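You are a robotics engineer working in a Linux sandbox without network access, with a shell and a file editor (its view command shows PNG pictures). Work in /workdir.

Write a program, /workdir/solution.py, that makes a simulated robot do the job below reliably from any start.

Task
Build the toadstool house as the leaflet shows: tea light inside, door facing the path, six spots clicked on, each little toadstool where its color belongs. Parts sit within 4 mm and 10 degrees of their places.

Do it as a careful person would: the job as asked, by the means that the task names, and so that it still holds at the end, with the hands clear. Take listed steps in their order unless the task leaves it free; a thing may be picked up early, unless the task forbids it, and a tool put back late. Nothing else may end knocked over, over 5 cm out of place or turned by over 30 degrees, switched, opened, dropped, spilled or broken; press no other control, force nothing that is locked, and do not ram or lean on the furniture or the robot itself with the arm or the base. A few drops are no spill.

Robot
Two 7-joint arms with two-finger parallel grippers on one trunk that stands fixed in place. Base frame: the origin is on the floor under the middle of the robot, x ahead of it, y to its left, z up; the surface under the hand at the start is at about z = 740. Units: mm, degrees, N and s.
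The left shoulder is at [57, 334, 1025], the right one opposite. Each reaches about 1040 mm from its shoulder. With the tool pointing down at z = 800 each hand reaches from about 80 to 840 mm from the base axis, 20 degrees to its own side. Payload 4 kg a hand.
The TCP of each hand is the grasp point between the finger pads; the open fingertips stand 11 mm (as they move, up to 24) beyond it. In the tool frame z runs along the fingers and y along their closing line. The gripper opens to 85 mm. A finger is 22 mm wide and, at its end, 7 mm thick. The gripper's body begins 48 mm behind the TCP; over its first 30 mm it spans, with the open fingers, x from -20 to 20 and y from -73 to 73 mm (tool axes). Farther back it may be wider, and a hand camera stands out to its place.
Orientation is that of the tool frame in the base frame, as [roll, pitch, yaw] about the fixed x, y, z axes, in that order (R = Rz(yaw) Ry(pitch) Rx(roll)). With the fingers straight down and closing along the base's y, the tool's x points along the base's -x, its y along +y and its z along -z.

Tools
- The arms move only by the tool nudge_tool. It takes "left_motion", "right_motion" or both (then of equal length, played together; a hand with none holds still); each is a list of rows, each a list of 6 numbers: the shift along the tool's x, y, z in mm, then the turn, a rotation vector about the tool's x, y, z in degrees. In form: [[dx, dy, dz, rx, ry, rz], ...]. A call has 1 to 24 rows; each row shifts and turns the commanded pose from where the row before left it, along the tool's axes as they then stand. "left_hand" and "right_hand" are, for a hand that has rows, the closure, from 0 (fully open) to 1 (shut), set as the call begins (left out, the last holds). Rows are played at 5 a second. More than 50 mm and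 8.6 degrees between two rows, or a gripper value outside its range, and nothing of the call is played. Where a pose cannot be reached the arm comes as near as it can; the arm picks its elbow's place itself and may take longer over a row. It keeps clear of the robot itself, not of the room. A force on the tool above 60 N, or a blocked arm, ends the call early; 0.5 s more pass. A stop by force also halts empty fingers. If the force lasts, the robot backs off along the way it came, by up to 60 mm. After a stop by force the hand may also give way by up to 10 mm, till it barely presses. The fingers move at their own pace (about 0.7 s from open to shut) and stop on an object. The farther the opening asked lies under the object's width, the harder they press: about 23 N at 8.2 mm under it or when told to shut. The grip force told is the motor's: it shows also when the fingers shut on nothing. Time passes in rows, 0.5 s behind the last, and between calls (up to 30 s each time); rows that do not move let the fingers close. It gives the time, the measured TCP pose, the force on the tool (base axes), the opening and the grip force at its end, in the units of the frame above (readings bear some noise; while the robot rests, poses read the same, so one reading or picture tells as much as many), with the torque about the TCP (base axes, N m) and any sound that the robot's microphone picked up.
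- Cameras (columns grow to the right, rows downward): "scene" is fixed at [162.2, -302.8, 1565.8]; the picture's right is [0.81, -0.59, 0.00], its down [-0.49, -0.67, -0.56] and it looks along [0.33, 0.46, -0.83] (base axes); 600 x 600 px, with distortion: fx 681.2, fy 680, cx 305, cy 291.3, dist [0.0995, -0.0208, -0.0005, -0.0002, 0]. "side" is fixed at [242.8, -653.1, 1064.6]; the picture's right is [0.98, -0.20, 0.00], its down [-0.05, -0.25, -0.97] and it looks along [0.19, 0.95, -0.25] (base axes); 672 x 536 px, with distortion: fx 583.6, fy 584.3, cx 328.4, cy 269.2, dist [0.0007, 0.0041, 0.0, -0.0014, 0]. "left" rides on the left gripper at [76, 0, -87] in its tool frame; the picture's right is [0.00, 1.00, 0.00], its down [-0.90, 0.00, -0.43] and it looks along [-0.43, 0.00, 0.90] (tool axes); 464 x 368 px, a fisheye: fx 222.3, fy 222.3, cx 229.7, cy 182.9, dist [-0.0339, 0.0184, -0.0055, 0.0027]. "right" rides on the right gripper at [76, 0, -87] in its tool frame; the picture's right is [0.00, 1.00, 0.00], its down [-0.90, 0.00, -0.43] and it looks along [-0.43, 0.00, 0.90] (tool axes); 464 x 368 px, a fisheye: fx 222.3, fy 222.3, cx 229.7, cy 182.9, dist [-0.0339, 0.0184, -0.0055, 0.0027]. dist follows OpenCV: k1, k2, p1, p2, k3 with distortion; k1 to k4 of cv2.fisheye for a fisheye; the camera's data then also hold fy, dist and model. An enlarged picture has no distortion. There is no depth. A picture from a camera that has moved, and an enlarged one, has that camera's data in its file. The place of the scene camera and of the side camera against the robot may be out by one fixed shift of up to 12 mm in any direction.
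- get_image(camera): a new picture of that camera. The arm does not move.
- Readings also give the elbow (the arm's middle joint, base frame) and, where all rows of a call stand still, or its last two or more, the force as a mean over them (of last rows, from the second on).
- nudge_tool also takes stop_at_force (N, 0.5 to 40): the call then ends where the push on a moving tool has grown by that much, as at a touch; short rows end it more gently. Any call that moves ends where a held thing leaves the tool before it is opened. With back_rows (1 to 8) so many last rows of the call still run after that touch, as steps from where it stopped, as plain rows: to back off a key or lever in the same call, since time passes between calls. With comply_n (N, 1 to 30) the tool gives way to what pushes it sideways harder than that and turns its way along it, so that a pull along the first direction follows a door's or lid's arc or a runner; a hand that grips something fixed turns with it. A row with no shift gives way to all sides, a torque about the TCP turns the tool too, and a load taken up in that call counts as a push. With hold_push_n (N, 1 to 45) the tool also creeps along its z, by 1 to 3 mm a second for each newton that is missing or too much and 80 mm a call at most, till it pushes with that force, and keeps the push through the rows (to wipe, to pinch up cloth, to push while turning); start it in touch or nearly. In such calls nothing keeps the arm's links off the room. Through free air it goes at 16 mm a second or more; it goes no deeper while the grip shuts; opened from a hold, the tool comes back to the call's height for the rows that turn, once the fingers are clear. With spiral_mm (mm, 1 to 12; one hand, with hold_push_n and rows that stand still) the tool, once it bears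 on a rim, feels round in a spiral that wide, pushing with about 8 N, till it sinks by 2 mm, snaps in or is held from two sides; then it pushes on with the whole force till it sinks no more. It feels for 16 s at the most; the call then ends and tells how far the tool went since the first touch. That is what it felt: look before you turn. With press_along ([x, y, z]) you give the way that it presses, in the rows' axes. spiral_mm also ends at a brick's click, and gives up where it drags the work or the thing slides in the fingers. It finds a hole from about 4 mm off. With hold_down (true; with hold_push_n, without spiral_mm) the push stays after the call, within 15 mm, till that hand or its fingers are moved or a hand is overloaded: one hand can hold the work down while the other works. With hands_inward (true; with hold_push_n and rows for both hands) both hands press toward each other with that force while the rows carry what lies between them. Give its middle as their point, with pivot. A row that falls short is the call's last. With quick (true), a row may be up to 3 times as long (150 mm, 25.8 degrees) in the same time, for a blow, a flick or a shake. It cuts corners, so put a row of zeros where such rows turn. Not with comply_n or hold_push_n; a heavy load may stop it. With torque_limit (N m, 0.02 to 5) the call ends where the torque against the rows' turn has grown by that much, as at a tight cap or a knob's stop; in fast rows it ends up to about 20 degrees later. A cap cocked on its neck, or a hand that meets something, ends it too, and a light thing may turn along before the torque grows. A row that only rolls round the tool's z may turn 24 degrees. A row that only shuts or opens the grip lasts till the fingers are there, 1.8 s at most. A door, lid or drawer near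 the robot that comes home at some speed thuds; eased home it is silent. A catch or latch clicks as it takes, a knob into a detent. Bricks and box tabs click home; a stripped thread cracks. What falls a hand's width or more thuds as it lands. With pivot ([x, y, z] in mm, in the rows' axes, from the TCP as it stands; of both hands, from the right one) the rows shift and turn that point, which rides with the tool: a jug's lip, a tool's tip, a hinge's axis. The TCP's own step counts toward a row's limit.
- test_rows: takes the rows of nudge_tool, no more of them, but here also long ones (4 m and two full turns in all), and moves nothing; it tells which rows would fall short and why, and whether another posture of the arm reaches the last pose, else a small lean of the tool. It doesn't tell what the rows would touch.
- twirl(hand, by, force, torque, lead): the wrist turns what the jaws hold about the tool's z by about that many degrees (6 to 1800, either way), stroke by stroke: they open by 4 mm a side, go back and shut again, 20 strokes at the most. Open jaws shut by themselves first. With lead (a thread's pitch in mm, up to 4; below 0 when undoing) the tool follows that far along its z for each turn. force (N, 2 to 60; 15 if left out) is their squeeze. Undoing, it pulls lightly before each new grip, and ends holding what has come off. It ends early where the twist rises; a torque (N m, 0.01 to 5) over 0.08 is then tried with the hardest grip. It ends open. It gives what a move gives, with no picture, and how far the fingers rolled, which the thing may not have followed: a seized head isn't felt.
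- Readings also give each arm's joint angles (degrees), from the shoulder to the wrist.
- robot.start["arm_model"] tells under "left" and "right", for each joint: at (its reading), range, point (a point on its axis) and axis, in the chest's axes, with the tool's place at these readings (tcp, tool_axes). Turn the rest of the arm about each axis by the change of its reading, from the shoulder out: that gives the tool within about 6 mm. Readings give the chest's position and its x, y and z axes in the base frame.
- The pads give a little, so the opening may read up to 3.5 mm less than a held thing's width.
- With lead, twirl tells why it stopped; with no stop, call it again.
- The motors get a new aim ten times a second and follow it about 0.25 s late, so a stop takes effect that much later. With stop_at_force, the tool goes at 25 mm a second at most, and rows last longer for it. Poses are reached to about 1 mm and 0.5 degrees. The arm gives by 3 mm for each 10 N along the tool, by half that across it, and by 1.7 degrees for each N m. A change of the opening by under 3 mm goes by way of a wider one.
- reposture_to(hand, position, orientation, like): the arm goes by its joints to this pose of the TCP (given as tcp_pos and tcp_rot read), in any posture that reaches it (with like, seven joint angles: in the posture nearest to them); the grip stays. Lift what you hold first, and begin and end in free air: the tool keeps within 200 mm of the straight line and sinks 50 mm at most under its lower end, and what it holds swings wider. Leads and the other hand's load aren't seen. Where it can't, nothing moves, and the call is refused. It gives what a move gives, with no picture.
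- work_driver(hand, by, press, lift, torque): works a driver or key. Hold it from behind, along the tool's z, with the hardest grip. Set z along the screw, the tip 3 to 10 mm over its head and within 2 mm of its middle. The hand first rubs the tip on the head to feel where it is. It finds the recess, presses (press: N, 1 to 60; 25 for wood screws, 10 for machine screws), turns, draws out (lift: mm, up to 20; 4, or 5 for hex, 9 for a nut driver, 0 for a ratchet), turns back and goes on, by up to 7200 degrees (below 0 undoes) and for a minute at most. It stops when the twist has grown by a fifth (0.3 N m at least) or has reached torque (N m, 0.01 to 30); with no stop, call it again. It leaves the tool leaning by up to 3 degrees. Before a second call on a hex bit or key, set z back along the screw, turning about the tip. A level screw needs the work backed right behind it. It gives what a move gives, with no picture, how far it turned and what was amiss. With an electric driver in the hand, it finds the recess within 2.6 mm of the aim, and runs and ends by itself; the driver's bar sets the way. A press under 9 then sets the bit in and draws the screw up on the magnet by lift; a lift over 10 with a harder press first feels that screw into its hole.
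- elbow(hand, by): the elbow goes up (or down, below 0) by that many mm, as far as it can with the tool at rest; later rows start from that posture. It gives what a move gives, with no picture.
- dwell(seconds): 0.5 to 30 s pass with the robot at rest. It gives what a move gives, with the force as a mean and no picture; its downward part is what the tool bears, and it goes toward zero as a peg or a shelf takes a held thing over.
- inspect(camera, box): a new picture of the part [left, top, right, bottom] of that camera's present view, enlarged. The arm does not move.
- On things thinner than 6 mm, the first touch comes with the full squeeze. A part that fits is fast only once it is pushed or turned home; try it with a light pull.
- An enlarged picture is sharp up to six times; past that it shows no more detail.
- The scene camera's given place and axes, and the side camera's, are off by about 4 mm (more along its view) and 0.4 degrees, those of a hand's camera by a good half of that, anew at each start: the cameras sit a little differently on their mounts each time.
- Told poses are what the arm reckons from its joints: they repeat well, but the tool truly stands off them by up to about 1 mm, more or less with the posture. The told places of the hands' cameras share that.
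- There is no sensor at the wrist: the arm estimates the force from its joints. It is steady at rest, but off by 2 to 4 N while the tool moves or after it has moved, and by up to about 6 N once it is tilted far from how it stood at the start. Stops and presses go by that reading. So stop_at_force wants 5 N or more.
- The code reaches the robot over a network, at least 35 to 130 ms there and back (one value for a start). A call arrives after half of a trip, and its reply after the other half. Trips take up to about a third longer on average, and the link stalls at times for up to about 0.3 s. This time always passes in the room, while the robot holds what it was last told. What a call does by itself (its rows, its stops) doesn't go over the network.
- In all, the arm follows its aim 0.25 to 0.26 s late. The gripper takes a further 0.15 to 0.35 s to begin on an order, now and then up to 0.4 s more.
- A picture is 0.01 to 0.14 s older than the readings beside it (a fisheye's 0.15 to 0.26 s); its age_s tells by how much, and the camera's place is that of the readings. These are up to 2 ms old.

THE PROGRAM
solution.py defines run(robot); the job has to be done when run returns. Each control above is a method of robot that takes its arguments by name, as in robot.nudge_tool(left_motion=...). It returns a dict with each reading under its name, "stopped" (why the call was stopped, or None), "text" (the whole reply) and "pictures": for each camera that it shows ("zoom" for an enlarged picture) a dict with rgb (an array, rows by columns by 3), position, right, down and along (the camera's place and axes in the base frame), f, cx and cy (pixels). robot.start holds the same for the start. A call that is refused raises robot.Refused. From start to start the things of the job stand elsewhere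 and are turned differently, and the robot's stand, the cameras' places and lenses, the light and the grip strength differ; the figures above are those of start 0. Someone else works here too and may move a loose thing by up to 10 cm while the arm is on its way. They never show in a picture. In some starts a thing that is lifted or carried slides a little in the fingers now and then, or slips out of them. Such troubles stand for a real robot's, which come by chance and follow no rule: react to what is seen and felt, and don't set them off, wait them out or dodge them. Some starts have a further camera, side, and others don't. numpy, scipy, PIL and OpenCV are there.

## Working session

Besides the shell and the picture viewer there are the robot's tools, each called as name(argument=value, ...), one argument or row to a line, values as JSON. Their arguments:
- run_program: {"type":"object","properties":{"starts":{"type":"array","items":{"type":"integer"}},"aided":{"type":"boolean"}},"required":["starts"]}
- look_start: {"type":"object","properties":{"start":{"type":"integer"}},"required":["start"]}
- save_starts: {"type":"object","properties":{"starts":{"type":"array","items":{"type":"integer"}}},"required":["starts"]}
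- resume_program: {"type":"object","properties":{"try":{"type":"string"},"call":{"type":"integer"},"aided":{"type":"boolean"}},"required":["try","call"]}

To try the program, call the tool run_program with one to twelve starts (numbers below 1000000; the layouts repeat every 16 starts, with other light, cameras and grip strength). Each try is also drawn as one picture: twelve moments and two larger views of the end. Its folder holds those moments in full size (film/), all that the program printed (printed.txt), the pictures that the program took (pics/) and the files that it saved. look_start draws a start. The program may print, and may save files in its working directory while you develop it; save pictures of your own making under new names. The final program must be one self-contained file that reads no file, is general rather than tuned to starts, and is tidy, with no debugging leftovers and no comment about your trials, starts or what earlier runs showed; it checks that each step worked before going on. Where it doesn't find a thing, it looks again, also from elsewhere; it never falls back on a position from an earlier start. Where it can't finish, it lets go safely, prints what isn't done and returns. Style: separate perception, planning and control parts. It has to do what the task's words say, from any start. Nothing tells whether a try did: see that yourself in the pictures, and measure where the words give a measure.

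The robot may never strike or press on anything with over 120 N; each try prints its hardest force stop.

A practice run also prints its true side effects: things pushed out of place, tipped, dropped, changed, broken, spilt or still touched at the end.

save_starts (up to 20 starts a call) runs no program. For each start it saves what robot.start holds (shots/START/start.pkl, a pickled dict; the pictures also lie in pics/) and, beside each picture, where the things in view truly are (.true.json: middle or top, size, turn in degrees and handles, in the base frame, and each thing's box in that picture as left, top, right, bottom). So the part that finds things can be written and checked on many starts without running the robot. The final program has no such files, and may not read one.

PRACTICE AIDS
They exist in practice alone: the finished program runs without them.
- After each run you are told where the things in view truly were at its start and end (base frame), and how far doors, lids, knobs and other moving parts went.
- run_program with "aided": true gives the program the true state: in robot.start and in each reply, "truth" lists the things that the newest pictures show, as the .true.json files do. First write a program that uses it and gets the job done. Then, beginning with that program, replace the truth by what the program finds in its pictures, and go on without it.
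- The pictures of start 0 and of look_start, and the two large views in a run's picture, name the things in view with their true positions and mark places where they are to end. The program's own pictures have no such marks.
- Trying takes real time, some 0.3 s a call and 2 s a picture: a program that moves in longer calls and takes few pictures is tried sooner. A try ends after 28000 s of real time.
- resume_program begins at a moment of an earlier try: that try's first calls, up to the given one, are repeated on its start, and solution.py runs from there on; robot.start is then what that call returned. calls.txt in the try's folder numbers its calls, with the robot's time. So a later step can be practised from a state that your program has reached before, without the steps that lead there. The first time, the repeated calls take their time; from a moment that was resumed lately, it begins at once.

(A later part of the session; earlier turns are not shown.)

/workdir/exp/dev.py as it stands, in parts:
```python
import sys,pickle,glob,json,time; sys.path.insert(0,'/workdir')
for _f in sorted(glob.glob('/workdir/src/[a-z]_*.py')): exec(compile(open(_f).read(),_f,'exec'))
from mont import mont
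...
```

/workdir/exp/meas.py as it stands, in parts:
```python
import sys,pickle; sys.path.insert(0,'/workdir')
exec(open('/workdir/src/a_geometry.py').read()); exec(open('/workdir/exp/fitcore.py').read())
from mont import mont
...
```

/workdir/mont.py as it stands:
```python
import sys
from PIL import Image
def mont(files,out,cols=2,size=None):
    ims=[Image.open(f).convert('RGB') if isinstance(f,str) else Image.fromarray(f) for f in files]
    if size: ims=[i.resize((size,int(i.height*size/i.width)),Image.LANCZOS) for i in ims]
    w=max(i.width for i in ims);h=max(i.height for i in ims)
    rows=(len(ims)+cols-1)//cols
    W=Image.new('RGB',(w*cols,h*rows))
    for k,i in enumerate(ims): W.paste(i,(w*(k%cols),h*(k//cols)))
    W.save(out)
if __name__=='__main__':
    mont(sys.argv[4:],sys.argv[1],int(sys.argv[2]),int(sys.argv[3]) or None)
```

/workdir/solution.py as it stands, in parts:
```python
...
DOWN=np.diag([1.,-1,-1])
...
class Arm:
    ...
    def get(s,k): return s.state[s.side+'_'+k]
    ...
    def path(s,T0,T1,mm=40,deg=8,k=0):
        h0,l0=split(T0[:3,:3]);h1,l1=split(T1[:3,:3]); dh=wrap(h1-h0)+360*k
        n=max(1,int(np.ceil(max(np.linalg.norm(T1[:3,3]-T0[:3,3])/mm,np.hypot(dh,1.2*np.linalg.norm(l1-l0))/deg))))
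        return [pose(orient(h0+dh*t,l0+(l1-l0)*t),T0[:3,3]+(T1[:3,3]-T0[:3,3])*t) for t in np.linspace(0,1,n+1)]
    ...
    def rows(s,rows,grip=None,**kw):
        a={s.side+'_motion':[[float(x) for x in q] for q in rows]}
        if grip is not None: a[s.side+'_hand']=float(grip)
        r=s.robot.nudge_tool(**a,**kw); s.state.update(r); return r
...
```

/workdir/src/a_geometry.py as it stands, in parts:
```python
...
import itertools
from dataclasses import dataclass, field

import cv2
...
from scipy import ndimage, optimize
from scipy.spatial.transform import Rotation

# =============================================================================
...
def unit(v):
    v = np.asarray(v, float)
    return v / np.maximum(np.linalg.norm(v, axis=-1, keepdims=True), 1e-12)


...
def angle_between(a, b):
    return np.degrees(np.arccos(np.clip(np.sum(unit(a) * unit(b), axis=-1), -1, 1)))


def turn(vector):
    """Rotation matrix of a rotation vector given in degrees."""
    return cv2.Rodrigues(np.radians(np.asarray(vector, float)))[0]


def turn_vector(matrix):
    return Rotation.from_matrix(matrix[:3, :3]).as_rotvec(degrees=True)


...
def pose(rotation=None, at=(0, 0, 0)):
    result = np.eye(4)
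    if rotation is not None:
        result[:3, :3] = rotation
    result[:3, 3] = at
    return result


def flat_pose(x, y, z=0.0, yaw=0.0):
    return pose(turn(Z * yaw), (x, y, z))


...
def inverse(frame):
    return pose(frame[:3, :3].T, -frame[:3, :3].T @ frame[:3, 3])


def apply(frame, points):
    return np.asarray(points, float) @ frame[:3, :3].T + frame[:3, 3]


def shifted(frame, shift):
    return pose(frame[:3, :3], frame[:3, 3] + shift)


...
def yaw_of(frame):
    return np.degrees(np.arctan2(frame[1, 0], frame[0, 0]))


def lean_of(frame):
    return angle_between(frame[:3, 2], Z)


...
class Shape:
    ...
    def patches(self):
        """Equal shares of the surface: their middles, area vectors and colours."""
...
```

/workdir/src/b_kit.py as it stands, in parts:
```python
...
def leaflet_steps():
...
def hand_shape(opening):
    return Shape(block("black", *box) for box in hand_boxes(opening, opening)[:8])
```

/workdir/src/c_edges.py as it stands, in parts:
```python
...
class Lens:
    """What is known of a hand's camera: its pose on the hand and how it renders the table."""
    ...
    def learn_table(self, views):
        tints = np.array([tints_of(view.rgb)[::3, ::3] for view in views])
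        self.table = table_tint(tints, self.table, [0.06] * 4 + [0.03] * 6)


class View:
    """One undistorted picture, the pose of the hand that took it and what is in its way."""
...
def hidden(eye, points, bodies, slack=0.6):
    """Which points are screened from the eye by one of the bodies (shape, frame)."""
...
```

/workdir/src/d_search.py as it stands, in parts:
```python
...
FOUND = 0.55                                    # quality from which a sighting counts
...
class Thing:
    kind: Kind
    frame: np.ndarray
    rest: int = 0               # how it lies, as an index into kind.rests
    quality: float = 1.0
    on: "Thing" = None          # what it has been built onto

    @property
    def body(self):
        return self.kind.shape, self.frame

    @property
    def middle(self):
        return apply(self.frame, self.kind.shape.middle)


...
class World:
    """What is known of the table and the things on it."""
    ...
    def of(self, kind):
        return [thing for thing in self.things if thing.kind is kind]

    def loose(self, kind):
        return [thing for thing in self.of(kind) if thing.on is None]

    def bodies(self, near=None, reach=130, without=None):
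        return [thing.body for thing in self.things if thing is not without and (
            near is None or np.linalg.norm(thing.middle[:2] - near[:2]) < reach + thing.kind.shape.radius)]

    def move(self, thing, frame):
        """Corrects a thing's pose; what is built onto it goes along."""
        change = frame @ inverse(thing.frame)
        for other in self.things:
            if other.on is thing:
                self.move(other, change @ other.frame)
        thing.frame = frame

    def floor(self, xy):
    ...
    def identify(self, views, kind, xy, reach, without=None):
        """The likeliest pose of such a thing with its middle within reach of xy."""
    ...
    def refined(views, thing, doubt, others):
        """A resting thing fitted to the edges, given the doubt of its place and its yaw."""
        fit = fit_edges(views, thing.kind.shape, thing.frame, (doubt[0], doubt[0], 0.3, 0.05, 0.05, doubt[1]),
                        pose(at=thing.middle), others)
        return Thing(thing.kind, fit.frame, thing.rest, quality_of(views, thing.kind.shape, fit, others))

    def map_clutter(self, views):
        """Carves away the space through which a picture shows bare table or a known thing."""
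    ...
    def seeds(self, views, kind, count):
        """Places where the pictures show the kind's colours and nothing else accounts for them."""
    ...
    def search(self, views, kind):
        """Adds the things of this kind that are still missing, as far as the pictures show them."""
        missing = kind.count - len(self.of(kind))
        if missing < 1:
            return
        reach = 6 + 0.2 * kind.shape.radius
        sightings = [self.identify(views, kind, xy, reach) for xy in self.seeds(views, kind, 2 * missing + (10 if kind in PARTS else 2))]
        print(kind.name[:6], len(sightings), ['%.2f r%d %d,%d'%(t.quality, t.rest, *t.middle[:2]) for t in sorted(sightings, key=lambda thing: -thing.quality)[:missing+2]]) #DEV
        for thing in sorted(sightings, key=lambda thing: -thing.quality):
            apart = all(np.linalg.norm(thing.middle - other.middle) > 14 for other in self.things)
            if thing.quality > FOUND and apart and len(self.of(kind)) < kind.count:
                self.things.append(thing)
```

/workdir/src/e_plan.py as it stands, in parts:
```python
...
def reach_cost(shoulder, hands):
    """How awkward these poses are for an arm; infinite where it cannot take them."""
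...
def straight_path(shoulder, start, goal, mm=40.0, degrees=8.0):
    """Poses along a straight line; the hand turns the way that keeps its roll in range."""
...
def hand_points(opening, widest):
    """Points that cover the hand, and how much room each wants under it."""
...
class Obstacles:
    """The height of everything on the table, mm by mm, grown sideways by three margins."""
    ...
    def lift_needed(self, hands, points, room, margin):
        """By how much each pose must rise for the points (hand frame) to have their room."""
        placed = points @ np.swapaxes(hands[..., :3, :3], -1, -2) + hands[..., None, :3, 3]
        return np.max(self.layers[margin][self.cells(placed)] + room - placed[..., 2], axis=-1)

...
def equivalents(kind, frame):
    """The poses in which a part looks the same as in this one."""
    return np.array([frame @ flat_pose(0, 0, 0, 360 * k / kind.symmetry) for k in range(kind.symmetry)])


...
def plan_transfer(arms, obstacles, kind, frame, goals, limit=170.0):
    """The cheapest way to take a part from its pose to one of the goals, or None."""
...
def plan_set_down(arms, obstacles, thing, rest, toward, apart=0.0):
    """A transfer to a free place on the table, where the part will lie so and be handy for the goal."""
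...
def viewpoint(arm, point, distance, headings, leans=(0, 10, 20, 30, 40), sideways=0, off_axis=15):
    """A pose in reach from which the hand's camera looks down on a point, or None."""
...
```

```bash
cd /workdir && python3 - <<'EOF'
import re
p='src/a_geometry.py'; s=open(p).read()
s=s.replace("from dataclasses import dataclass, field\n","from dataclasses import dataclass\n").replace("import Rotation\n","import Rotation, Slerp\n")
s=s.replace('''def lean_of(frame):''','''def gap_between(a, b):
    """How far two poses are apart: mm and degrees."""
    return np.linalg.norm(a[:3, 3] - b[:3, 3]), np.linalg.norm(turn_vector(inverse(a) @ b))


def lean_of(frame):''')
open(p,'w').write(s)
p='src/d_search.py'; s=open(p).read()
s=s.replace('''    on: "Thing" = None          # what it has been built onto
''','''    built: bool = False         # it is the base or has its place on it
''')
s=s.replace("if thing.on is None]","if not thing.built]")
s=s.replace('''        """Corrects a thing's pose; what is built onto it goes along."""
        change = frame @ inverse(thing.frame)
        for other in self.things:
            if other.on is thing:
                self.move(other, change @ other.frame)
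        thing.frame = frame
''','''        """Corrects the pose of a built thing; all else that is built goes along."""
        change = frame @ inverse(thing.frame)
        for other in self.things:
            if other.built:
                other.frame = change @ other.frame
''')
s=re.sub(r"\n[^\n]*#DEV","",s)
s=s.replace('''        sightings = [self.identify(views, kind, xy, reach) for xy in self.seeds(views, kind, 2 * missing + (10 if kind in PARTS else 2))]
''','''        seeds = self.seeds(views, kind, 2 * missing + (10 if kind in PARTS else 2))
        sightings = [self.identify(views, kind, xy, reach) for xy in seeds]
''')
open(p,'w').write(s)
EOF
cat > src/f_control.py <<'EOF'


# =============================================================================
# Control: moving the arms, gripping, pressing and taking pictures
# =============================================================================

STILL = [0.0] * 6
STROKE = 85.7                   # the opening that a closure of 0 stands for
TOUCH = 8.0                     # the force that counts as a touch


class Setback(Exception):
    """Something went otherwise than planned, so the robot has to take stock."""


@dataclass
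class Load:
    """A part in the fingers."""
    thing: Thing
    grasp: Grasp
    in_hand: np.ndarray


def rows_through(poses):
    steps = [inverse(a) @ b for a, b in zip(poses, poses[1:])]
    return [[*map(float, step[:3, 3]), *map(float, turn_vector(step))] for step in steps]


def paced(poses, mm, degrees):
    """Poses along the same way, at most so far apart; a repeated pose becomes a short halt."""
    poses = np.array(poses)
    spans = np.max([gap_between(a, b) for a, b in zip(poses, poses[1:])] / np.array([mm, degrees]), axis=1)
    times = np.r_[0, np.cumsum(np.where(spans < 1e-4, 0.8, spans))]
    ticks = np.linspace(0, times[-1], int(np.ceil(times[-1])) + 1)
    rotations = Slerp(times, Rotation.from_matrix(poses[:, :3, :3]))(ticks).as_matrix()
    places = np.stack([np.interp(ticks, times, poses[:, k, 3]) for k in range(3)], 1)
    return [pose(rotation, place) for rotation, place in zip(rotations, places)]


class Arm:
    def __init__(self, robot, side, readings):
        self.robot, self.side, self.readings = robot, side, readings
        self.shoulder = np.array([57.0, 334.0 if side == "left" else -334.0, 1025.0])
        self.home = pose(DOWN, (330, 1.6 * self.shoulder[1], 1050))
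        self.fisheye = robot.get_image(camera=side)["pictures"][side]
        axes = Rotation.from_matrix(np.transpose([self.fisheye[axis] for axis in ("right", "down", "along")]))
        self.lens = Lens(inverse(self.hand) @ pose(axes.as_matrix(), self.fisheye["position"]))
        self.parked = False
        self.load = None
        self.refused = []       # poses that the arm has proved unable to take

    @property
    def hand(self):
        rotation = Rotation.from_euler("xyz", self.readings[self.side + "_tcp_rot"], degrees=True)
        return pose(rotation.as_matrix(), self.readings[self.side + "_tcp_pos"])

    @property
    def width(self):
        return self.readings[self.side + "_width"]

    def outline(self, opening=None):
        """Points that cover the hand and its load, in the hand's frame."""
        widths = sorted(map(round, (self.width, opening or self.width)))
        points = hand_points(*widths)[0]
        if self.load:
            skin = self.load.thing.kind.shape.skin
            points = np.vstack([points, apply(self.load.in_hand, skin[::len(skin) // 3000 + 1])])
        return points

    def play(self, rows, opening=None, **options):
        """Plays rows till they end or something stops them; returns the robot's last reply."""
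        if opening is not None:
            options[self.side + "_hand"] = float(np.clip(1 - opening / STROKE, 0, 1))
        for first in range(0, len(rows), 24):
            reply = self.robot.nudge_tool(**{self.side + "_motion": rows[first:first + 24]}, **options)
            self.readings.update(reply)
            if reply["stopped"]:
                break
        if self.load and opening is None and self.width < max(1.2, self.load.grasp.width - 4.5):
            self.load = None
            raise Setback("the part slipped out of the fingers")
        return reply

    def follow(self, poses, opening=None):
        """Moves through free air."""
        reply = self.play(rows_through(paced([self.hand, *poses, poses[-1]], 40, 8)), opening)
        if reply["stopped"]:
            raise Setback(f"the {self.side} arm was stopped: {reply['stopped']}")
        if max(gap_between(self.hand, poses[-1])) > 5:
            self.refused.append(poses[-1])
            raise Setback(f"the {self.side} arm fell short")

    def settle(self, goal):
        """Makes up for what a move has left of the way."""
        for _ in range(3):
            if max(gap_between(self.hand, goal)) > 0.2:
                self.follow([goal])

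    def feel_to(self, goal, force=TOUCH, pace=5.0):
        """Moves slowly and stops at a touch; returns the robot's reply."""
        return self.play(rows_through(paced([self.hand, goal], pace, 4)) + [STILL], stop_at_force=force)

    def set_fingers(self, opening):
        self.play([STILL] * 4, opening)

    def reaches(self, poses):
        """Whether the arm can go through these poses, one after the other."""
        way = [self.hand]
        for goal in poses:
            way += straight_path(self.shoulder, way[-1], goal, 250, 45)[1:]
        reply = self.robot.test_rows(**{self.side + "_motion": rows_through(way)[:24]})
        return "fall short" not in reply["text"]

    def look(self, point, radius):
        """An enlarged picture of what lies within the radius of a point."""
        hand, camera = self.hand, self.fisheye
        local = apply(inverse(hand @ self.lens.mount), point)
        angle = np.radians(angle_between(local, Z))
        spread = angle * np.polyval([*camera["dist"][::-1], 1], angle ** 2)
        centre = camera["f"] * spread * unit(local[:2]) + (camera["cx"], camera["cy"])
        half = max(34, camera["f"] * np.arctan(radius / np.linalg.norm(local)))
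        size = np.array(camera["rgb"].shape[1::-1])
        centre = np.clip(centre, 20, size - 20)
        box = np.round([*np.maximum(centre - half, 0), *np.minimum(centre + half, size)]).astype(int)
        picture = self.robot.inspect(camera=self.side, box=box.tolist())["pictures"]["zoom"]
        return View(picture, self.lens, hand, [(hand_shape(round(self.width)), hand)])


class Mover:
    """Takes one hand at a time over the table, clear of all that is known to stand there."""

    def __init__(self, robot, world):
        readings = dict(robot.start)
        self.arms = [Arm(robot, side, readings) for side in ("left", "right")]
        self.world = world

    def travel(self, arm, goal, opening=None):
        for other in self.arms:
            if other is not arm:
                self.park(other)
        arm.parked = False
        arm.follow(Obstacles(self.world).path(arm.shoulder, arm.hand, goal, arm.outline(opening)), opening)

    def park(self, arm):
        if not arm.parked:
            arm.follow(Obstacles(self.world).path(arm.shoulder, arm.hand, arm.home, arm.outline()))
            arm.parked = True

    def cleared(self, arm, goal):
        """The pose, raised as far as the hand and its load need to be free."""
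        return shifted(goal, Z * max(0, Obstacles(self.world).lift_needed(goal, arm.outline(), 12, 8)))
EOF
cat > src/g_scout.py <<'EOF'


# =============================================================================
# Looking around: where the cameras go, and what is made of their pictures
# =============================================================================

TABLE = 740.0
SWEEP = {"right": (-270, -120, 30), "left": (480, 330, 180)}
SWEEP_XS = (370, 560, 750)
ROUND_TRIP = ((-140, 5, 0), (-70, 5, 20), (0, 5, 0), (0, 32, 0), (70, 5, -20), (140, 5, 0), (140, 30, 0))


def levelled(frame, like):
    return flat_pose(*frame[:2, 3], like[2, 3], yaw_of(frame))


class Scout:
    """Keeps the world's record true, with the cameras on the hands."""

    def __init__(self, mover, world):
        self.mover, self.world = mover, world

    def view_from(self, arm, hand, point, radius):
        self.mover.travel(arm, hand, None if arm.load else FULL_OPENING)
        return arm.look(point, radius)

    def sweep(self):
        """Pictures of the whole table."""
        views = []
        for arm in self.mover.arms[::-1]:
            for row, y in enumerate(SWEEP[arm.side]):
                for x in SWEEP_XS[::-1 if row % 2 else 1]:
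                    point = np.array([x, y, TABLE + 5])
                    views.append(self.view_from(arm, viewpoint(arm, point, 315, (0,), off_axis=12), point, 135))
        return views

    def calibrate(self, arm):
        """Looks at the nearer plate from all sides to learn how the camera sits on the hand."""
        plate = min(self.world.things, key=lambda thing: np.linalg.norm(thing.middle[:2] - arm.shoulder[:2]))
        outward = np.degrees(np.arctan2(*(plate.middle - arm.shoulder)[1::-1]))
        hands = [viewpoint(arm, plate.middle, 245, (outward + heading,), (lean, lean + 12), sideways, 22)
                 for heading, lean, sideways in ROUND_TRIP]
        views = [self.view_from(arm, self.mover.cleared(arm, hand), plate.middle, 125)
                 for hand in hands if hand is not None]
        frame, disagreement = calibrate(arm.lens, views, plate.kind.shape, plate.frame)
        plate.frame = levelled(frame, flat_pose(0, 0, TABLE))
        return disagreement

    def first_survey(self):
        views = self.sweep()
        for arm in self.mover.arms:
            arm.lens.learn_table([view for view in views if view.lens is arm.lens])
        for kind in (BASE, RACK):
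            self.world.search(views, kind)
        if not self.world.of(BASE):
            raise Setback("the garden base is not in sight")
        self.world.of(BASE)[0].built = True
        self.world.map_clutter(views)
        for arm in self.mover.arms:
            self.calibrate(arm)
        self.find_parts(views)

    def find_parts(self, views):
        self.world.map_clutter(views)
        for kind in PARTS:
            self.world.search(views, kind)
        self.world.map_clutter(views)

    def locate(self, arm, thing):
        """Corrects a loose part's pose from close by; returns whether it is there."""
        views = [arm.look(thing.middle, thing.kind.shape.radius + 22)]
        others = self.world.bodies(thing.middle, 80, thing)
        seen = max(self.world.refined(views, thing, (2, 4), others),
                   self.world.identify(views, thing.kind, thing.middle[:2], 10, thing),
                   key=lambda sighting: sighting.quality)
        if seen.quality > FOUND:
            thing.frame, thing.rest, thing.quality = seen.frame, seen.rest, seen.quality
        return seen.quality > FOUND

    def vantage(self, arm, anchor, seat, goal, entry):
        """A pose near the goal from which the camera sees the seat's surroundings past the load."""
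        near = apply(anchor.frame, anchor.kind.shape.patches[0])
        near = near[np.argsort(np.linalg.norm(near - seat, axis=1))[:60]]
        options = []
        for back in (0, 25, 50, 80, 110):
            hand = self.mover.cleared(arm, shifted(goal, Z * (entry + 22) - back * unit(goal[:3, 0] * (1, 1, 0))))
            screens = [(hand_shape(round(arm.width)), hand), (arm.load.thing.kind.shape, hand @ arm.load.in_hand)]
            share = 1 - hidden(apply(hand, arm.lens.mount[:3, 3]), near, screens).mean()
            options.append((100 * min(share, 0.7) - 0.1 * back - 0.1 * reach_cost(arm.shoulder, hand), hand))
        return max(options, key=lambda option: option[0])[1]

    def sight_anchor(self, arm, anchor, seat, doubt):
        """The pose of what a part goes onto, as this arm sees it around the seat."""
        view = arm.look(seat, 55)
        if arm.load:
            view.screens.append((arm.load.thing.kind.shape, view.hand @ arm.load.in_hand))
        others = self.world.bodies(seat, 80, anchor)
        fit = fit_edges([view], anchor.kind.shape, anchor.frame, (doubt, doubt, 0.7, 0.15, 0.15, 0.8 * doubt),
                        pose(at=seat), others)
        if fit.support < 0.3:
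            raise Setback(f"the {anchor.kind.name} is not where it was")
        self.world.move(anchor, levelled(fit.frame, anchor.frame))
        return fit.frame

    def sight_load(self, arm):
        """Corrects the pose of the held part in the hand."""
        load, hand = arm.load, arm.hand
        shape, frame = load.thing.kind.shape, hand @ load.in_hand
        views = [arm.look(apply(frame, shape.middle), shape.radius + 6)]
        axes = pose(hand[:3, :3], apply(frame, load.grasp.centre))
        steady = fit_edges(views, shape, frame, (0.8, 0.2, 0.7, 1, 2, 0.5), axes)
        slid = fit_edges(views, shape, frame, (3, 0.3, 3, 1.5, 7, 0.7), axes)
        fit = slid if slid.support > steady.support + 0.08 else steady
        load.in_hand = inverse(hand) @ fit.frame
        return fit.support

    def sight_seated(self, arm, kind, frame):
        """The pose of a part that has been let go at its seat."""
        views = [arm.look(apply(frame, kind.shape.middle), kind.shape.radius + 15)]
        others = self.world.bodies(frame[:3, 3], 80)
        return fit_edges(views, kind.shape, frame, (1.2, 1.2, 1.2, 1.5, 1.5, 1.5), others=others)
EOF
cat > src/h_job.py <<'EOF'


# =============================================================================
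# The job
# =============================================================================

class Builder:
    def __init__(self, robot):
        self.world = World(TABLE)
        self.mover = Mover(robot, self.world)
        self.scout = Scout(self.mover, self.world)
        self.todo = leaflet_steps()

    def seat_of(self, step):
        return self.world.of(step.onto)[0].frame @ step.seat

    def plan_direct(self, step, thing, arms, limit=100.0):
        goals = equivalents(step.kind, self.seat_of(step))
        return plan_transfer(arms, Obstacles(self.world, thing), step.kind, thing.frame, goals, limit)

    def plan_aside(self, step, thing, arms):
        obstacles = Obstacles(self.world, thing)
        for rest in range(thing.rest + 1):
            transfer = plan_set_down(arms, obstacles, thing, rest, self.seat_of(step)[:3, 3])
            if transfer:
                return transfer

    def approach(self, thing, planner):
        """Brings a hand over a part, looks at it there and returns the transfer for it, if any."""
        arms = self.mover.arms
        transfer = planner(thing, arms)
        for _ in range(6):
            if transfer is None:
                return None
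            arm, taking, leaving = transfer.arm, transfer.start @ transfer.grasp.hand, transfer.goal @ transfer.grasp.hand
            above = [shifted(hand, Z * HOVER) for hand in (taking, leaving)]
            if not arm.reaches([above[0], taking, above[0], above[1], leaving]):
                arm.refused.append(leaving if arm.reaches([above[0], taking]) else taking)
                transfer = planner(thing, arms)
                continue
            self.mover.travel(arm, above[0], transfer.opening)
            if not self.scout.locate(arm, thing):
                self.world.things.remove(thing)
                raise Setback(f"the {thing.kind.name} is not where it was")
            transfer = planner(thing, arms)
            if transfer and transfer.arm is arm:
                shift, turning = gap_between(taking, transfer.start @ transfer.grasp.hand)
                if shift < 15 and turning < 35:
                    return transfer

    def take(self, thing, transfer):
        arm, grasp = transfer.arm, transfer.grasp
        hand = transfer.start @ grasp.hand
        arm.follow([shifted(hand, Z * (arm.hand[2, 3] - hand[2, 3]))], transfer.opening)
        arm.settle(shifted(hand, Z * (arm.hand[2, 3] - hand[2, 3])))
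        if arm.feel_to(hand)["stopped"]:
            raise Setback(f"the fingers met something on their way to the {thing.kind.name}")
        arm.set_fingers(0)
        if not max(1.2, grasp.width - 4) < arm.width < grasp.width + 3:
            raise Setback(f"the fingers did not close on the {thing.kind.name}")
        miss = apply(inverse(arm.hand) @ transfer.start, grasp.centre) - apply(inverse(grasp.hand), grasp.centre)
        self.world.things.remove(thing)
        arm.load = Load(thing, grasp, shifted(inverse(grasp.hand), miss * (1, 0, 1)))
        if arm.feel_to(shifted(arm.hand, Z * 25), 15)["stopped"]:
            raise Setback(f"the {thing.kind.name} does not come free")

    def let_go(self, arm, opening):
        thing, arm.load = arm.load.thing, None
        arm.set_fingers(opening)
        arm.feel_to(shifted(arm.hand, Z * HOVER), 12)
        return thing

    def insert(self, step, transfer):
        arm, anchor = transfer.arm, self.world.of(step.onto)[0]
        seat = inverse(anchor.frame) @ transfer.goal
        point = transfer.goal[:3, 3] + Z * step.kind.entry
        goal = transfer.goal @ inverse(arm.load.in_hand)
        self.mover.travel(arm, self.scout.vantage(arm, anchor, point, goal, step.kind.entry))
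        self.scout.sight_load(arm)
        seen = self.scout.sight_anchor(arm, anchor, point, 1.5)
        goal = seen @ seat @ inverse(arm.load.in_hand)
        self.mover.travel(arm, shifted(goal, Z * (step.kind.entry + 5)))
        for _ in range(3):
            self.scout.sight_load(arm)
            seen = self.scout.sight_anchor(arm, anchor, point, 0.5)
            goal = seen @ seat @ inverse(arm.load.in_hand)
            arm.settle(shifted(goal, Z * (step.kind.entry + 5)))
            arm.feel_to(shifted(goal, -Z * 5), TOUCH, 3)
            for force in (15, 25, 35) if step.clicks else (15,):
                if step.clicks or arm.hand[2, 3] - goal[2, 3] > 1.2:
                    if "click" in arm.feel_to(shifted(goal, -Z * (2 + 0.3 * force)), force, 2)["text"]:
                        break
            if arm.hand[2, 3] - goal[2, 3] < 1.5:
                break
            arm.feel_to(shifted(goal, Z * (step.kind.entry + 5)), 15)
        else:
            raise Setback(f"the {step.kind.name} does not go in")
        thing = self.let_go(arm, transfer.release)
        self.scout.sight_anchor(arm, anchor, point, 1.0)
        fit = self.scout.sight_seated(arm, step.kind, anchor.frame @ seat)
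        thing.frame, thing.rest, thing.built = anchor.frame @ seat, 0, True
        self.world.things.append(thing)

    def set_down(self, transfer):
        arm = transfer.arm
        self.mover.travel(arm, shifted(transfer.goal @ inverse(arm.load.in_hand), Z * 20))
        self.scout.sight_load(arm)
        arm.settle(shifted(transfer.goal @ inverse(arm.load.in_hand), Z * 20))
        arm.feel_to(shifted(transfer.goal @ inverse(arm.load.in_hand), -Z * 4), 6, 3)
        thing = self.let_go(arm, transfer.release)
        thing.frame = transfer.goal
        thing.rest = int(np.argmin([angle_between(turn(rest)[2], transfer.goal[2, :3]) for rest in thing.kind.rests]))
        self.world.things.append(thing)

    def build(self, step):
        for _ in range(6):
            things = self.world.loose(step.kind)
            if not things:
                raise Setback(f"no {step.kind.name} is in sight")
            plans = [self.plan_direct(step, thing, self.mover.arms) for thing in things]
            thing = things[np.argmin([plan.cost if plan else np.inf for plan in plans])]
            transfer = self.approach(thing, functools.partial(self.plan_direct, step))
            if transfer:
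                self.take(thing, transfer)
                return self.insert(step, transfer)
            transfer = self.approach(thing, functools.partial(self.plan_aside, step))
            if transfer is None:
                break
            self.take(thing, transfer)
            self.set_down(transfer)
        raise Setback(f"no way was found to take the {step.kind.name}")

    def work(self):
        if not self.world.things:
            self.scout.first_survey()
        while self.todo:
            self.build(self.todo[0])
            self.todo.pop(0)
        for arm in self.mover.arms:
            self.mover.park(arm)


def run(robot):
    Builder(robot).work()
EOF
cat > src/z_dev.py <<'EOF'


# ---- dev hooks ----
import pickle, time, os, traceback
np.set_printoptions(precision=2, suppress=True, linewidth=200)
_T0 = time.time(); _N = dict(calls=0, fit=0); _LOGF = open("log.txt", "w"); _FITS = []
def LOG(*a):
    print("%4.0f c%d" % (time.time() - _T0, _N["calls"]), *a, file=_LOGF, flush=True)
_NAMES = {id(k.shape): k.name for k in (BASE, RACK, *PARTS)}
def _body(b):
    return (_NAMES.get(id(b[0])) or next(w for w in range(90) if len(b[0].solids) == 8 and abs(b[0].solids[0].rings[1, 0, 1] - w / 2) < .01), b[1])
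def _pack(v):
    return dict(png=cv2.imencode(".png", v.rgb)[1], f=v.f, centre=v.centre, hand=v.hand, mount=v.lens.mount, table=v.lens.table, screens=[_body(b) for b in v.screens])
class _Robot:
    def __init__(s, r): s.r, s.start, s.Refused = r, r.start, r.Refused
    def __getattr__(s, name):
        def call(**k):
            _N["calls"] += 1
            r = getattr(s.r, name)(**k)
            side = "left" if "left_motion" in k else "right"
            if name == "nudge_tool":
                opt = {a: round(b, 2) if isinstance(b, float) else b for a, b in k.items() if "motion" not in a}
                extra = [str(r[a]) for a in r if a not in ("text", "pictures", "clock", "truth") and not a.startswith(("left_", "right_", "chest")) and r[a]]
                LOG("  ", side[0], len(k[side + "_motion"]), opt, np.array(r[side + "_tcp_pos"]), "w", r[side + "_width"], "F", np.array(r[side + "_force"]), *extra)
            if name == "test_rows" and "short" in r["text"]: LOG("   test", r["text"][:300])
            return r
        return call
def _wrap(cls, name, before=None, after=None):
    f = getattr(cls, name)
    def g(*a, **k):
        if before: before(*a, **k)
        r = f(*a, **k)
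        if after: after(r, *a, **k)
        return r
    setattr(cls, name, g)
_fit_edges = fit_edges; _CTX = [None]
def fit_edges(views, shape, frame, spread, axes=None, others=()):
    fit = _fit_edges(views, shape, frame, spread, axes, others)
    if _CTX[0]:
        ax = pose(at=frame[:3, 3]) if axes is None else axes
        d = inverse(ax) @ fit.frame @ inverse(frame) @ ax
        _N["fit"] += 1
        LOG("   fit%d" % _N["fit"], _CTX[0], _NAMES.get(id(shape)), "sup %.2f n %d" % (fit.support, fit.samples), d[:3, 3], turn_vector(d))
        with open("fits.pkl", "ab") as f:
            pickle.dump(dict(n=_N["fit"], ctx=_CTX[0], views=[_pack(v) for v in views], kind=_NAMES.get(id(shape)), frame=frame, spread=spread, axes=axes, others=[_body(b) for b in others], fit=fit.frame, support=fit.support), f)
    return fit
for _n in [n for n in dir(Scout) if n.startswith("sight_")]:
    _wrap(Scout, _n, lambda *a, _n=_n, **k: _CTX.__setitem__(0, _n[6:]), lambda *a, **k: _CTX.__setitem__(0, None))
_LAST = {}
_wrap(Arm, "look", None, lambda v, *a, **k: _LAST.__setitem__("view", v))
def _located(r, scout, arm, thing, *a, **k):
    _N["fit"] += 1; old = _LAST["frame"]
    LOG("   fit%d" % _N["fit"], "locate", thing.kind.name, r, "q %.2f rest %d" % (thing.quality, thing.rest), thing.middle, thing.frame[:3, 3] - old[:3, 3], "%.1f" % gap_between(old, thing.frame)[1])
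    with open("fits.pkl", "ab") as f:
        pickle.dump(dict(n=_N["fit"], ctx="locate", views=[_pack(_LAST["view"])], kind=thing.kind.name, frame=old, others=[_body(b) for b in scout.world.bodies(thing.middle, 80, thing)], fit=thing.frame, support=thing.quality), f)
_wrap(Scout, "locate", lambda s, arm, thing, *a, **k: (_LAST.__setitem__("frame", thing.frame), _CTX.__setitem__(0, None)), _located)
_wrap(Arm, "follow", None, lambda r, arm, poses, *a, **k: LOG("      err", arm.hand[:3, 3] - poses[-1][:3, 3], "%.2f" % gap_between(arm.hand, poses[-1])[1]))
_wrap(Arm, "feel_to", None, lambda r, arm, goal, *a, **k: LOG("      left", arm.hand[:3, 3] - goal[:3, 3], "%.2f" % gap_between(arm.hand, goal)[1]))
_wrap(Scout, "calibrate", None, lambda r, s, arm: LOG("calibrated", arm.side, r))
def _dump_views(views, *a, **k):
    pickle.dump([_pack(v) for v in views], open("sweep%d.pkl" % _N["calls"], "wb"))
_wrap(Scout, "sweep", None, _dump_views)
_wrap(Scout, "find_parts", None, lambda r, s, *a: LOG("parts", [(t.kind.name[:6], round(t.quality, 2), t.rest, *map(int, t.middle[:2])) for t in s.world.things if not t.built]))
def _desc(p):
    a, b = p.start @ p.grasp.hand, p.goal @ p.grasp.hand
    return "%s cost %.0f (w%.0f g%.0f tilt %.0f/%.0f open %.0f/%.0f) to %s" % (p.arm.side, p.cost, p.grasp.width, p.grasp.cost, angle_between(a[:3, 2], -Z), angle_between(b[:3, 2], -Z), p.opening - p.grasp.width, p.release - p.grasp.width, p.goal[:3, 3])
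_wrap(Builder, "take", lambda b, thing, p: LOG("take", thing.kind.name, _desc(p)))
_KINDS = {k.name: k for k in (BASE, RACK, *PARTS)}
def _snapshot(b, step):
    LOG("STEP", 18 - len(b.todo), step.kind.name)
    pickle.dump(dict(clutter=b.world.clutter, things=[(t.kind.name, t.frame, t.rest, t.quality, t.built) for t in b.world.things], todo=len(b.todo),
                     arms=[(a.lens.mount, a.lens.table, a.parked, a.refused) for a in b.mover.arms]), open("state%d.pkl" % _N["calls"], "wb"))
_wrap(Builder, "build", _snapshot)
_setback_init = Setback.__init__
def _setback(s, *a): LOG("SETBACK", *a); _setback_init(s, *a)
Setback.__init__ = _setback
def run(robot):
    b = Builder(_Robot(robot))
    if RESUME and robot.start["clock"] > 1:
        s = pickle.load(open(RESUME, "rb")); b.world.clutter = s["clutter"]; b.todo = b.todo[-s["todo"]:]
        b.world.things = [Thing(_KINDS[n], *r) for n, *r in s["things"]]
        for a, (m, t, p, r) in zip(b.mover.arms, s["arms"]): a.lens.mount, a.lens.table, a.parked, a.refused = m, t, p, r
    try: b.work()
    except Exception:
        LOG(traceback.format_exc()); print(traceback.format_exc()[-600:])
    print("time %.0f calls %d" % (time.time() - _T0, _N["calls"]))
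EOF
cat > build.py <<'EOF'
"""build.py [final | STATE.pkl]"""
import glob,sys
arg=sys.argv[1] if len(sys.argv)>1 else None
parts=[open(f).read().strip('\n') for f in sorted(glob.glob('/workdir/src/[a-y]_*.py'))]
text='\n\n\n'.join(parts)+'\n'
if arg!='final': text+='\nRESUME = %r\n'%arg+open('/workdir/src/z_dev.py').read()
open('/workdir/solution.py','w').write(text); compile(text,'solution.py','exec'); print(len(text.splitlines()),'lines')
EOF
sed -i 's#src/\[a-z\]_#src/[a-y]_#' exp/dev.py && python3 build.py && python3 -m pyflakes solution.py 2>&1 | head
```

```text
1644 lines
python3.13: No module named pyflakes
```

run_program(
  starts=[0],
)

```text
start 0: the program ran to its end; ended at 367 s after 222 calls; force stops 0; side effects: house roof is still touched; picture: runs/008_start0/film.png
truly, at the start (base frame, mm): garden base middle [480.0, 150.0, 751.0], turned -90.0 degrees; battery tea light middle [461.0, 310.0, 758.0], turned -100.0 degrees; house wall middle [354.0, 361.0, 771.0], turned -166.0 degrees; door panel middle [441.0, -52.0, 776.0], turned -86.0 degrees; window panel middle [651.0, -41.0, 757.0], turned -60.0 degrees; window panel middle [303.0, 41.0, 757.0], turned 139.0 degrees; toadstool roof middle [606.0, 385.0, 768.0], turned 9.0 degrees; chimney middle [358.0, -165.0, 761.0], turned 1.0 degrees; little toadstool middle [353.0, -66.0, 763.0], turned 25.0 degrees; little toadstool middle [656.0, 100.0, 760.0], turned 149.0 degrees; little toadstool middle [621.0, 7.0, 758.0], turned 101.0 degrees; picket fence middle [513.0, -73.0, 772.0], turned -86.0 degrees; picket fence middle [519.0, -161.0, 772.0], turned -86.0 degrees; roof spot middle [293.0, -63.0, 746.0], turned 32.0 degrees; roof spot middle [316.0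, 147.0, 746.0], turned -88.0 degrees; roof spot middle [287.0, -106.0, 746.0], turned -59.0 degrees
truly, at the end (base frame, mm): garden base middle [480.0, 150.0, 751.0], turned -90.0 degrees; battery tea light middle [510.0, 150.0, 770.0], turned -69.0 degrees; house wall middle [510.0, 150.0, 783.0], turned -90.0 degrees; door panel middle [480.0, 150.0, 787.0], turned -90.0 degrees; window panel middle [495.0, 124.0, 797.0], turned -29.0 degrees; window panel middle [495.0, 177.0, 797.0], turned -150.0 degrees; toadstool roof middle [510.0, 151.0, 846.0], turned 30.0 degrees; chimney middle [358.0, -165.0, 761.0], turned 1.0 degrees; little toadstool middle [353.0, -66.0, 763.0], turned 25.0 degrees; little toadstool middle [656.0, 100.0, 760.0], turned 149.0 degrees; little toadstool middle [621.0, 7.0, 758.0], turned 101.0 degrees; picket fence middle [513.0, -73.0, 772.0], turned -86.0 degrees; picket fence middle [519.0, -161.0, 772.0], turned -86.0 degrees; roof spot middle [293.0, -63.0, 746.0], turned 32.0 degrees; roof spot middle [316.0, 147.0, 746.0], turned -88.0 degrees; roof spot middle [287.0, -106.0, 746.0], turned -59.0 degrees

  File "solution.py", line 1549, in work
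    self.build(self.todo[0])
    ~~~~~~~~~~^^^^^^^^^^^^^^
  File "solution.py", line 1590, in g
    r = f(*a, **k)
  File "solution.py", line 1537, in build
    return self.insert(step, transfer)
           ~~~~~~~~~~~^^^^^^^^^^^^^^^^
  File "solution.py", line 1497, in insert
    seen = self.scout.sight_anchor(arm, anchor, point, 0.5)
  File "solution.py", line 1590, in g
    r = f(*a, **k)
  File "solution.py", line 1392, in sight_anchor
    raise Setback(f"the {anchor.kind.name} is not where it was")
<run_path>.Setback: the wall is not where it was

time 492 calls 222
```

```bash
cd /workdir
ls runs/008_start0; grep -n -E "calibrated|parts" runs/008_start0/log.txt | cut -c1-900; awk '/STEP 0/,/STEP 1/' runs/008_start0/log.txt | cut -c1-200
```

```text
calls.txt
film
film.png
fits.pkl
log.txt
pics
printed.txt
solution.py
state122.pkl
state147.pkl
state180.pkl
state206.pkl
state72.pkl
state98.pkl
sweep42.pkl
58: 133 c57 calibrated left 0.22524576991425013
75: 171 c72 calibrated right 0.22310032125341298
76: 225 c72 parts [('rack', np.float64(0.81), 0, 505, -116), ('roof', np.float64(0.88), 0, 605, 385), ('wall', np.float64(0.86), 0, 354, 360), ('tea li', np.float64(0.79), 0, 460, 310), ('fence', np.float64(0.87), 0, 519, -160), ('fence', np.float64(0.84), 0, 513, -72), ('door', np.float64(0.78), 0, 441, -52), ('purple', np.float64(0.9), 0, 620, 6), ('yellow', np.float64(0.82), 0, 656, 99), ('orange', np.float64(0.89), 0, 353, -65), ('window', np.float64(0.86), 0, 651, -41), ('window', np.float64(0.84), 0, 303, 41), ('chimne', np.float64(0.93), 0, 357, -165), ('spot', np.float64(0.91), 0, 341, -6), ('spot', np.float64(0.9), 0, 293, -62), ('spot', np.float64(0.89), 0, 327, 84), ('spot', np.float64(0.89), 0, 345, 284), ('spot', np.float64(0.87), 0, 287, -105), ('spot', np.float64(0.87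), 0, 315, 147)]
 225 c72 STEP 0 tea light
 250 c74    r 24 {} [ 328.7 -534.2 1049.9] w 85.1 F [ 0.3  1.3 -1.5] [210.0, -140.0]
 251 c75    r 2 {} [ 328.9 -534.7 1049.6] w 85.1 F [ 0.2  1.1 -1.2] [210.0, -140.0]
 251 c75       err [-1.1 -0.3 -0.4] 0.32
 254 c76    l 14 {'left_hand': 0.37} [461.3 309.9 832.9] w 53.2 F [-0.3  1.6 -1.2] [200.0, -280.0]
 254 c76       err [ 0.65 -0.45  0.71] 0.24
 256 c77    fit1 locate tea light True q 0.92 rest 0 [460.84 310.07 758.66] [ 0.2  -0.28  0.21] 1.1
 256 c77 take tea light left cost 2 (w38 g0 tilt 0/0 open 16/6) to [510.06 150.11 752.5 ]
 258 c78    l 3 {'left_hand': 0.37} [461.2 310.4 832.6] w 53.2 F [-0.6  0.4  0.1] [190.0, -300.0]
 258 c78       err [ 0.35  0.34 -0.3 ] 0.09
 258 c79    l 1 {} [460.7 309.3 832.9] w 53.2 F [-0.1  0.3  0.2] [190.0, -300.0]
 258 c79       err [-0.15 -0.76  0.3 ] 0.24
 259 c80    l 1 {} [461.2 310.4 833.1] w 53.2 F [-0.1 -0.6 -0.1] [190.0, -300.0]
 259 c80       err [0.35 0.34 0.5 ] 0.42
 260 c81    l 1 {} [460.4 310.6 831.9] w 53.2 F [-0.5 -0.7  0.8] [190.0, -300.0]
 260 c81       err [-0.45  0.54 -0.7 ] 0.46
 262 c82    l 13 {'stop_at_force': 8.0} [460.9 309.1 771.9] w 53.2 F [-0.2  1.3 -0.3] [180.0, -290.0]
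 262 c82       left [ 0.05 -0.96 -0.5 ] 0.18
 264 c83    l 4 {'left_hand': 1.0} [460.9 309.1 772.2] w 38.0 F [-0.1  1.6 -0.6] [180.0, -290.0]
 266 c84    l 6 {'stop_at_force': 15} [460.8 309.1 797. ] w 38.0 F [-3.2  0.2 -1.9] [190.0, -290.0]
 266 c84       left [-0.1  0.  -0.2] 0.00
 270 c85    l 9 {} [489.4 161.9 813.4] w 38.0 F [ 0.4 -0.1  2.5] [230.0, -240.0]
 270 c85       err [ 0.23 -0.23  0.36] 0.43
 271 c86    fit2 load tea light sup 0.87 n 344 [ 0.19  0.03 -0.44] [-0.39 -0.47  0.02]
 271 c86    fit3 load tea light sup 0.87 n 344 [ 0.23  0.04 -0.49] [-0.42 -0.45  0.04]
 272 c87    fit4 anchor garden base sup 0.81 n 322 [-0.04 -0.24 -0.4 ] [-0.    0.02  0.05]
 274 c88    l 5 {} [511.5 150.  796. ] w 38.0 F [-1.4 -0.2  1.6] [220.0, -230.0]
 274 c88       err [1.04 0.49 0.8 ] 0.48
 275 c89    fit5 load tea light sup 0.86 n 342 [ 0.   -0.05  0.03] [-0.04  0.08  0.01]
 276 c89    fit6 load tea light sup 0.85 n 342 [-0.   -0.05  0.03] [-0.04  0.08  0.01]
 277 c90    fit7 anchor garden base sup 0.86 n 186 [ 0.24  0.09 -0.23] [0.   0.01 0.04]
 278 c91    l 1 {} [510.2 149.6 795. ] w 38.0 F [-2.2  0.7  0.4] [220.0, -230.0]
 278 c91       err [-0.48  0.05 -0.4 ] 0.46
 279 c92    l 1 {} [510.9 149.3 795.8] w 38.0 F [-3.2  1.6  1. ] [220.0, -230.0]
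 279 c92       err [ 0.22 -0.25  0.4 ] 0.52
 280 c93    l 1 {} [510.2 149.9 795.7] w 38.0 F [-1.9  1.1 -0.5] [220.0, -230.0]
 280 c93       err [-0.48  0.35  0.3 ] 0.46
 282 c94    l 7 {'stop_at_force': 8.0} [510.5 149.7 784.2] w 38.0 F [-1.3 -0.9  0.4] stopped in row 7 (left hand): the force on the tool changed by as much as was asked; the commanded pose now lies on
 282 c94       left [-0.18  0.15  5.8 ] 0.25
 283 c95    l 4 {'left_hand': 0.49} [510.7 149.7 784.2] w 43.5 F [-1.5 -0.7 -0.3] [220.0, -230.0]
 287 c96    l 13 {'stop_at_force': 12} [510.1 149.9 843.9] w 43.5 F [-1.4 -1.1  1.2] [220.0, -230.0]
 287 c96       left [-0.6  0.2 -0.3] 0.10
 288 c97    fit8 anchor garden base sup 0.69 n 399 [-0.21 -0.24 -0.33] [0.   0.01 0.01]
 289 c98    fit9 seated tea light sup 0.93 n 527 [0.21 0.17 0.53] [0.08 0.14 0.09]
 289 c98 STEP 1 wall
```

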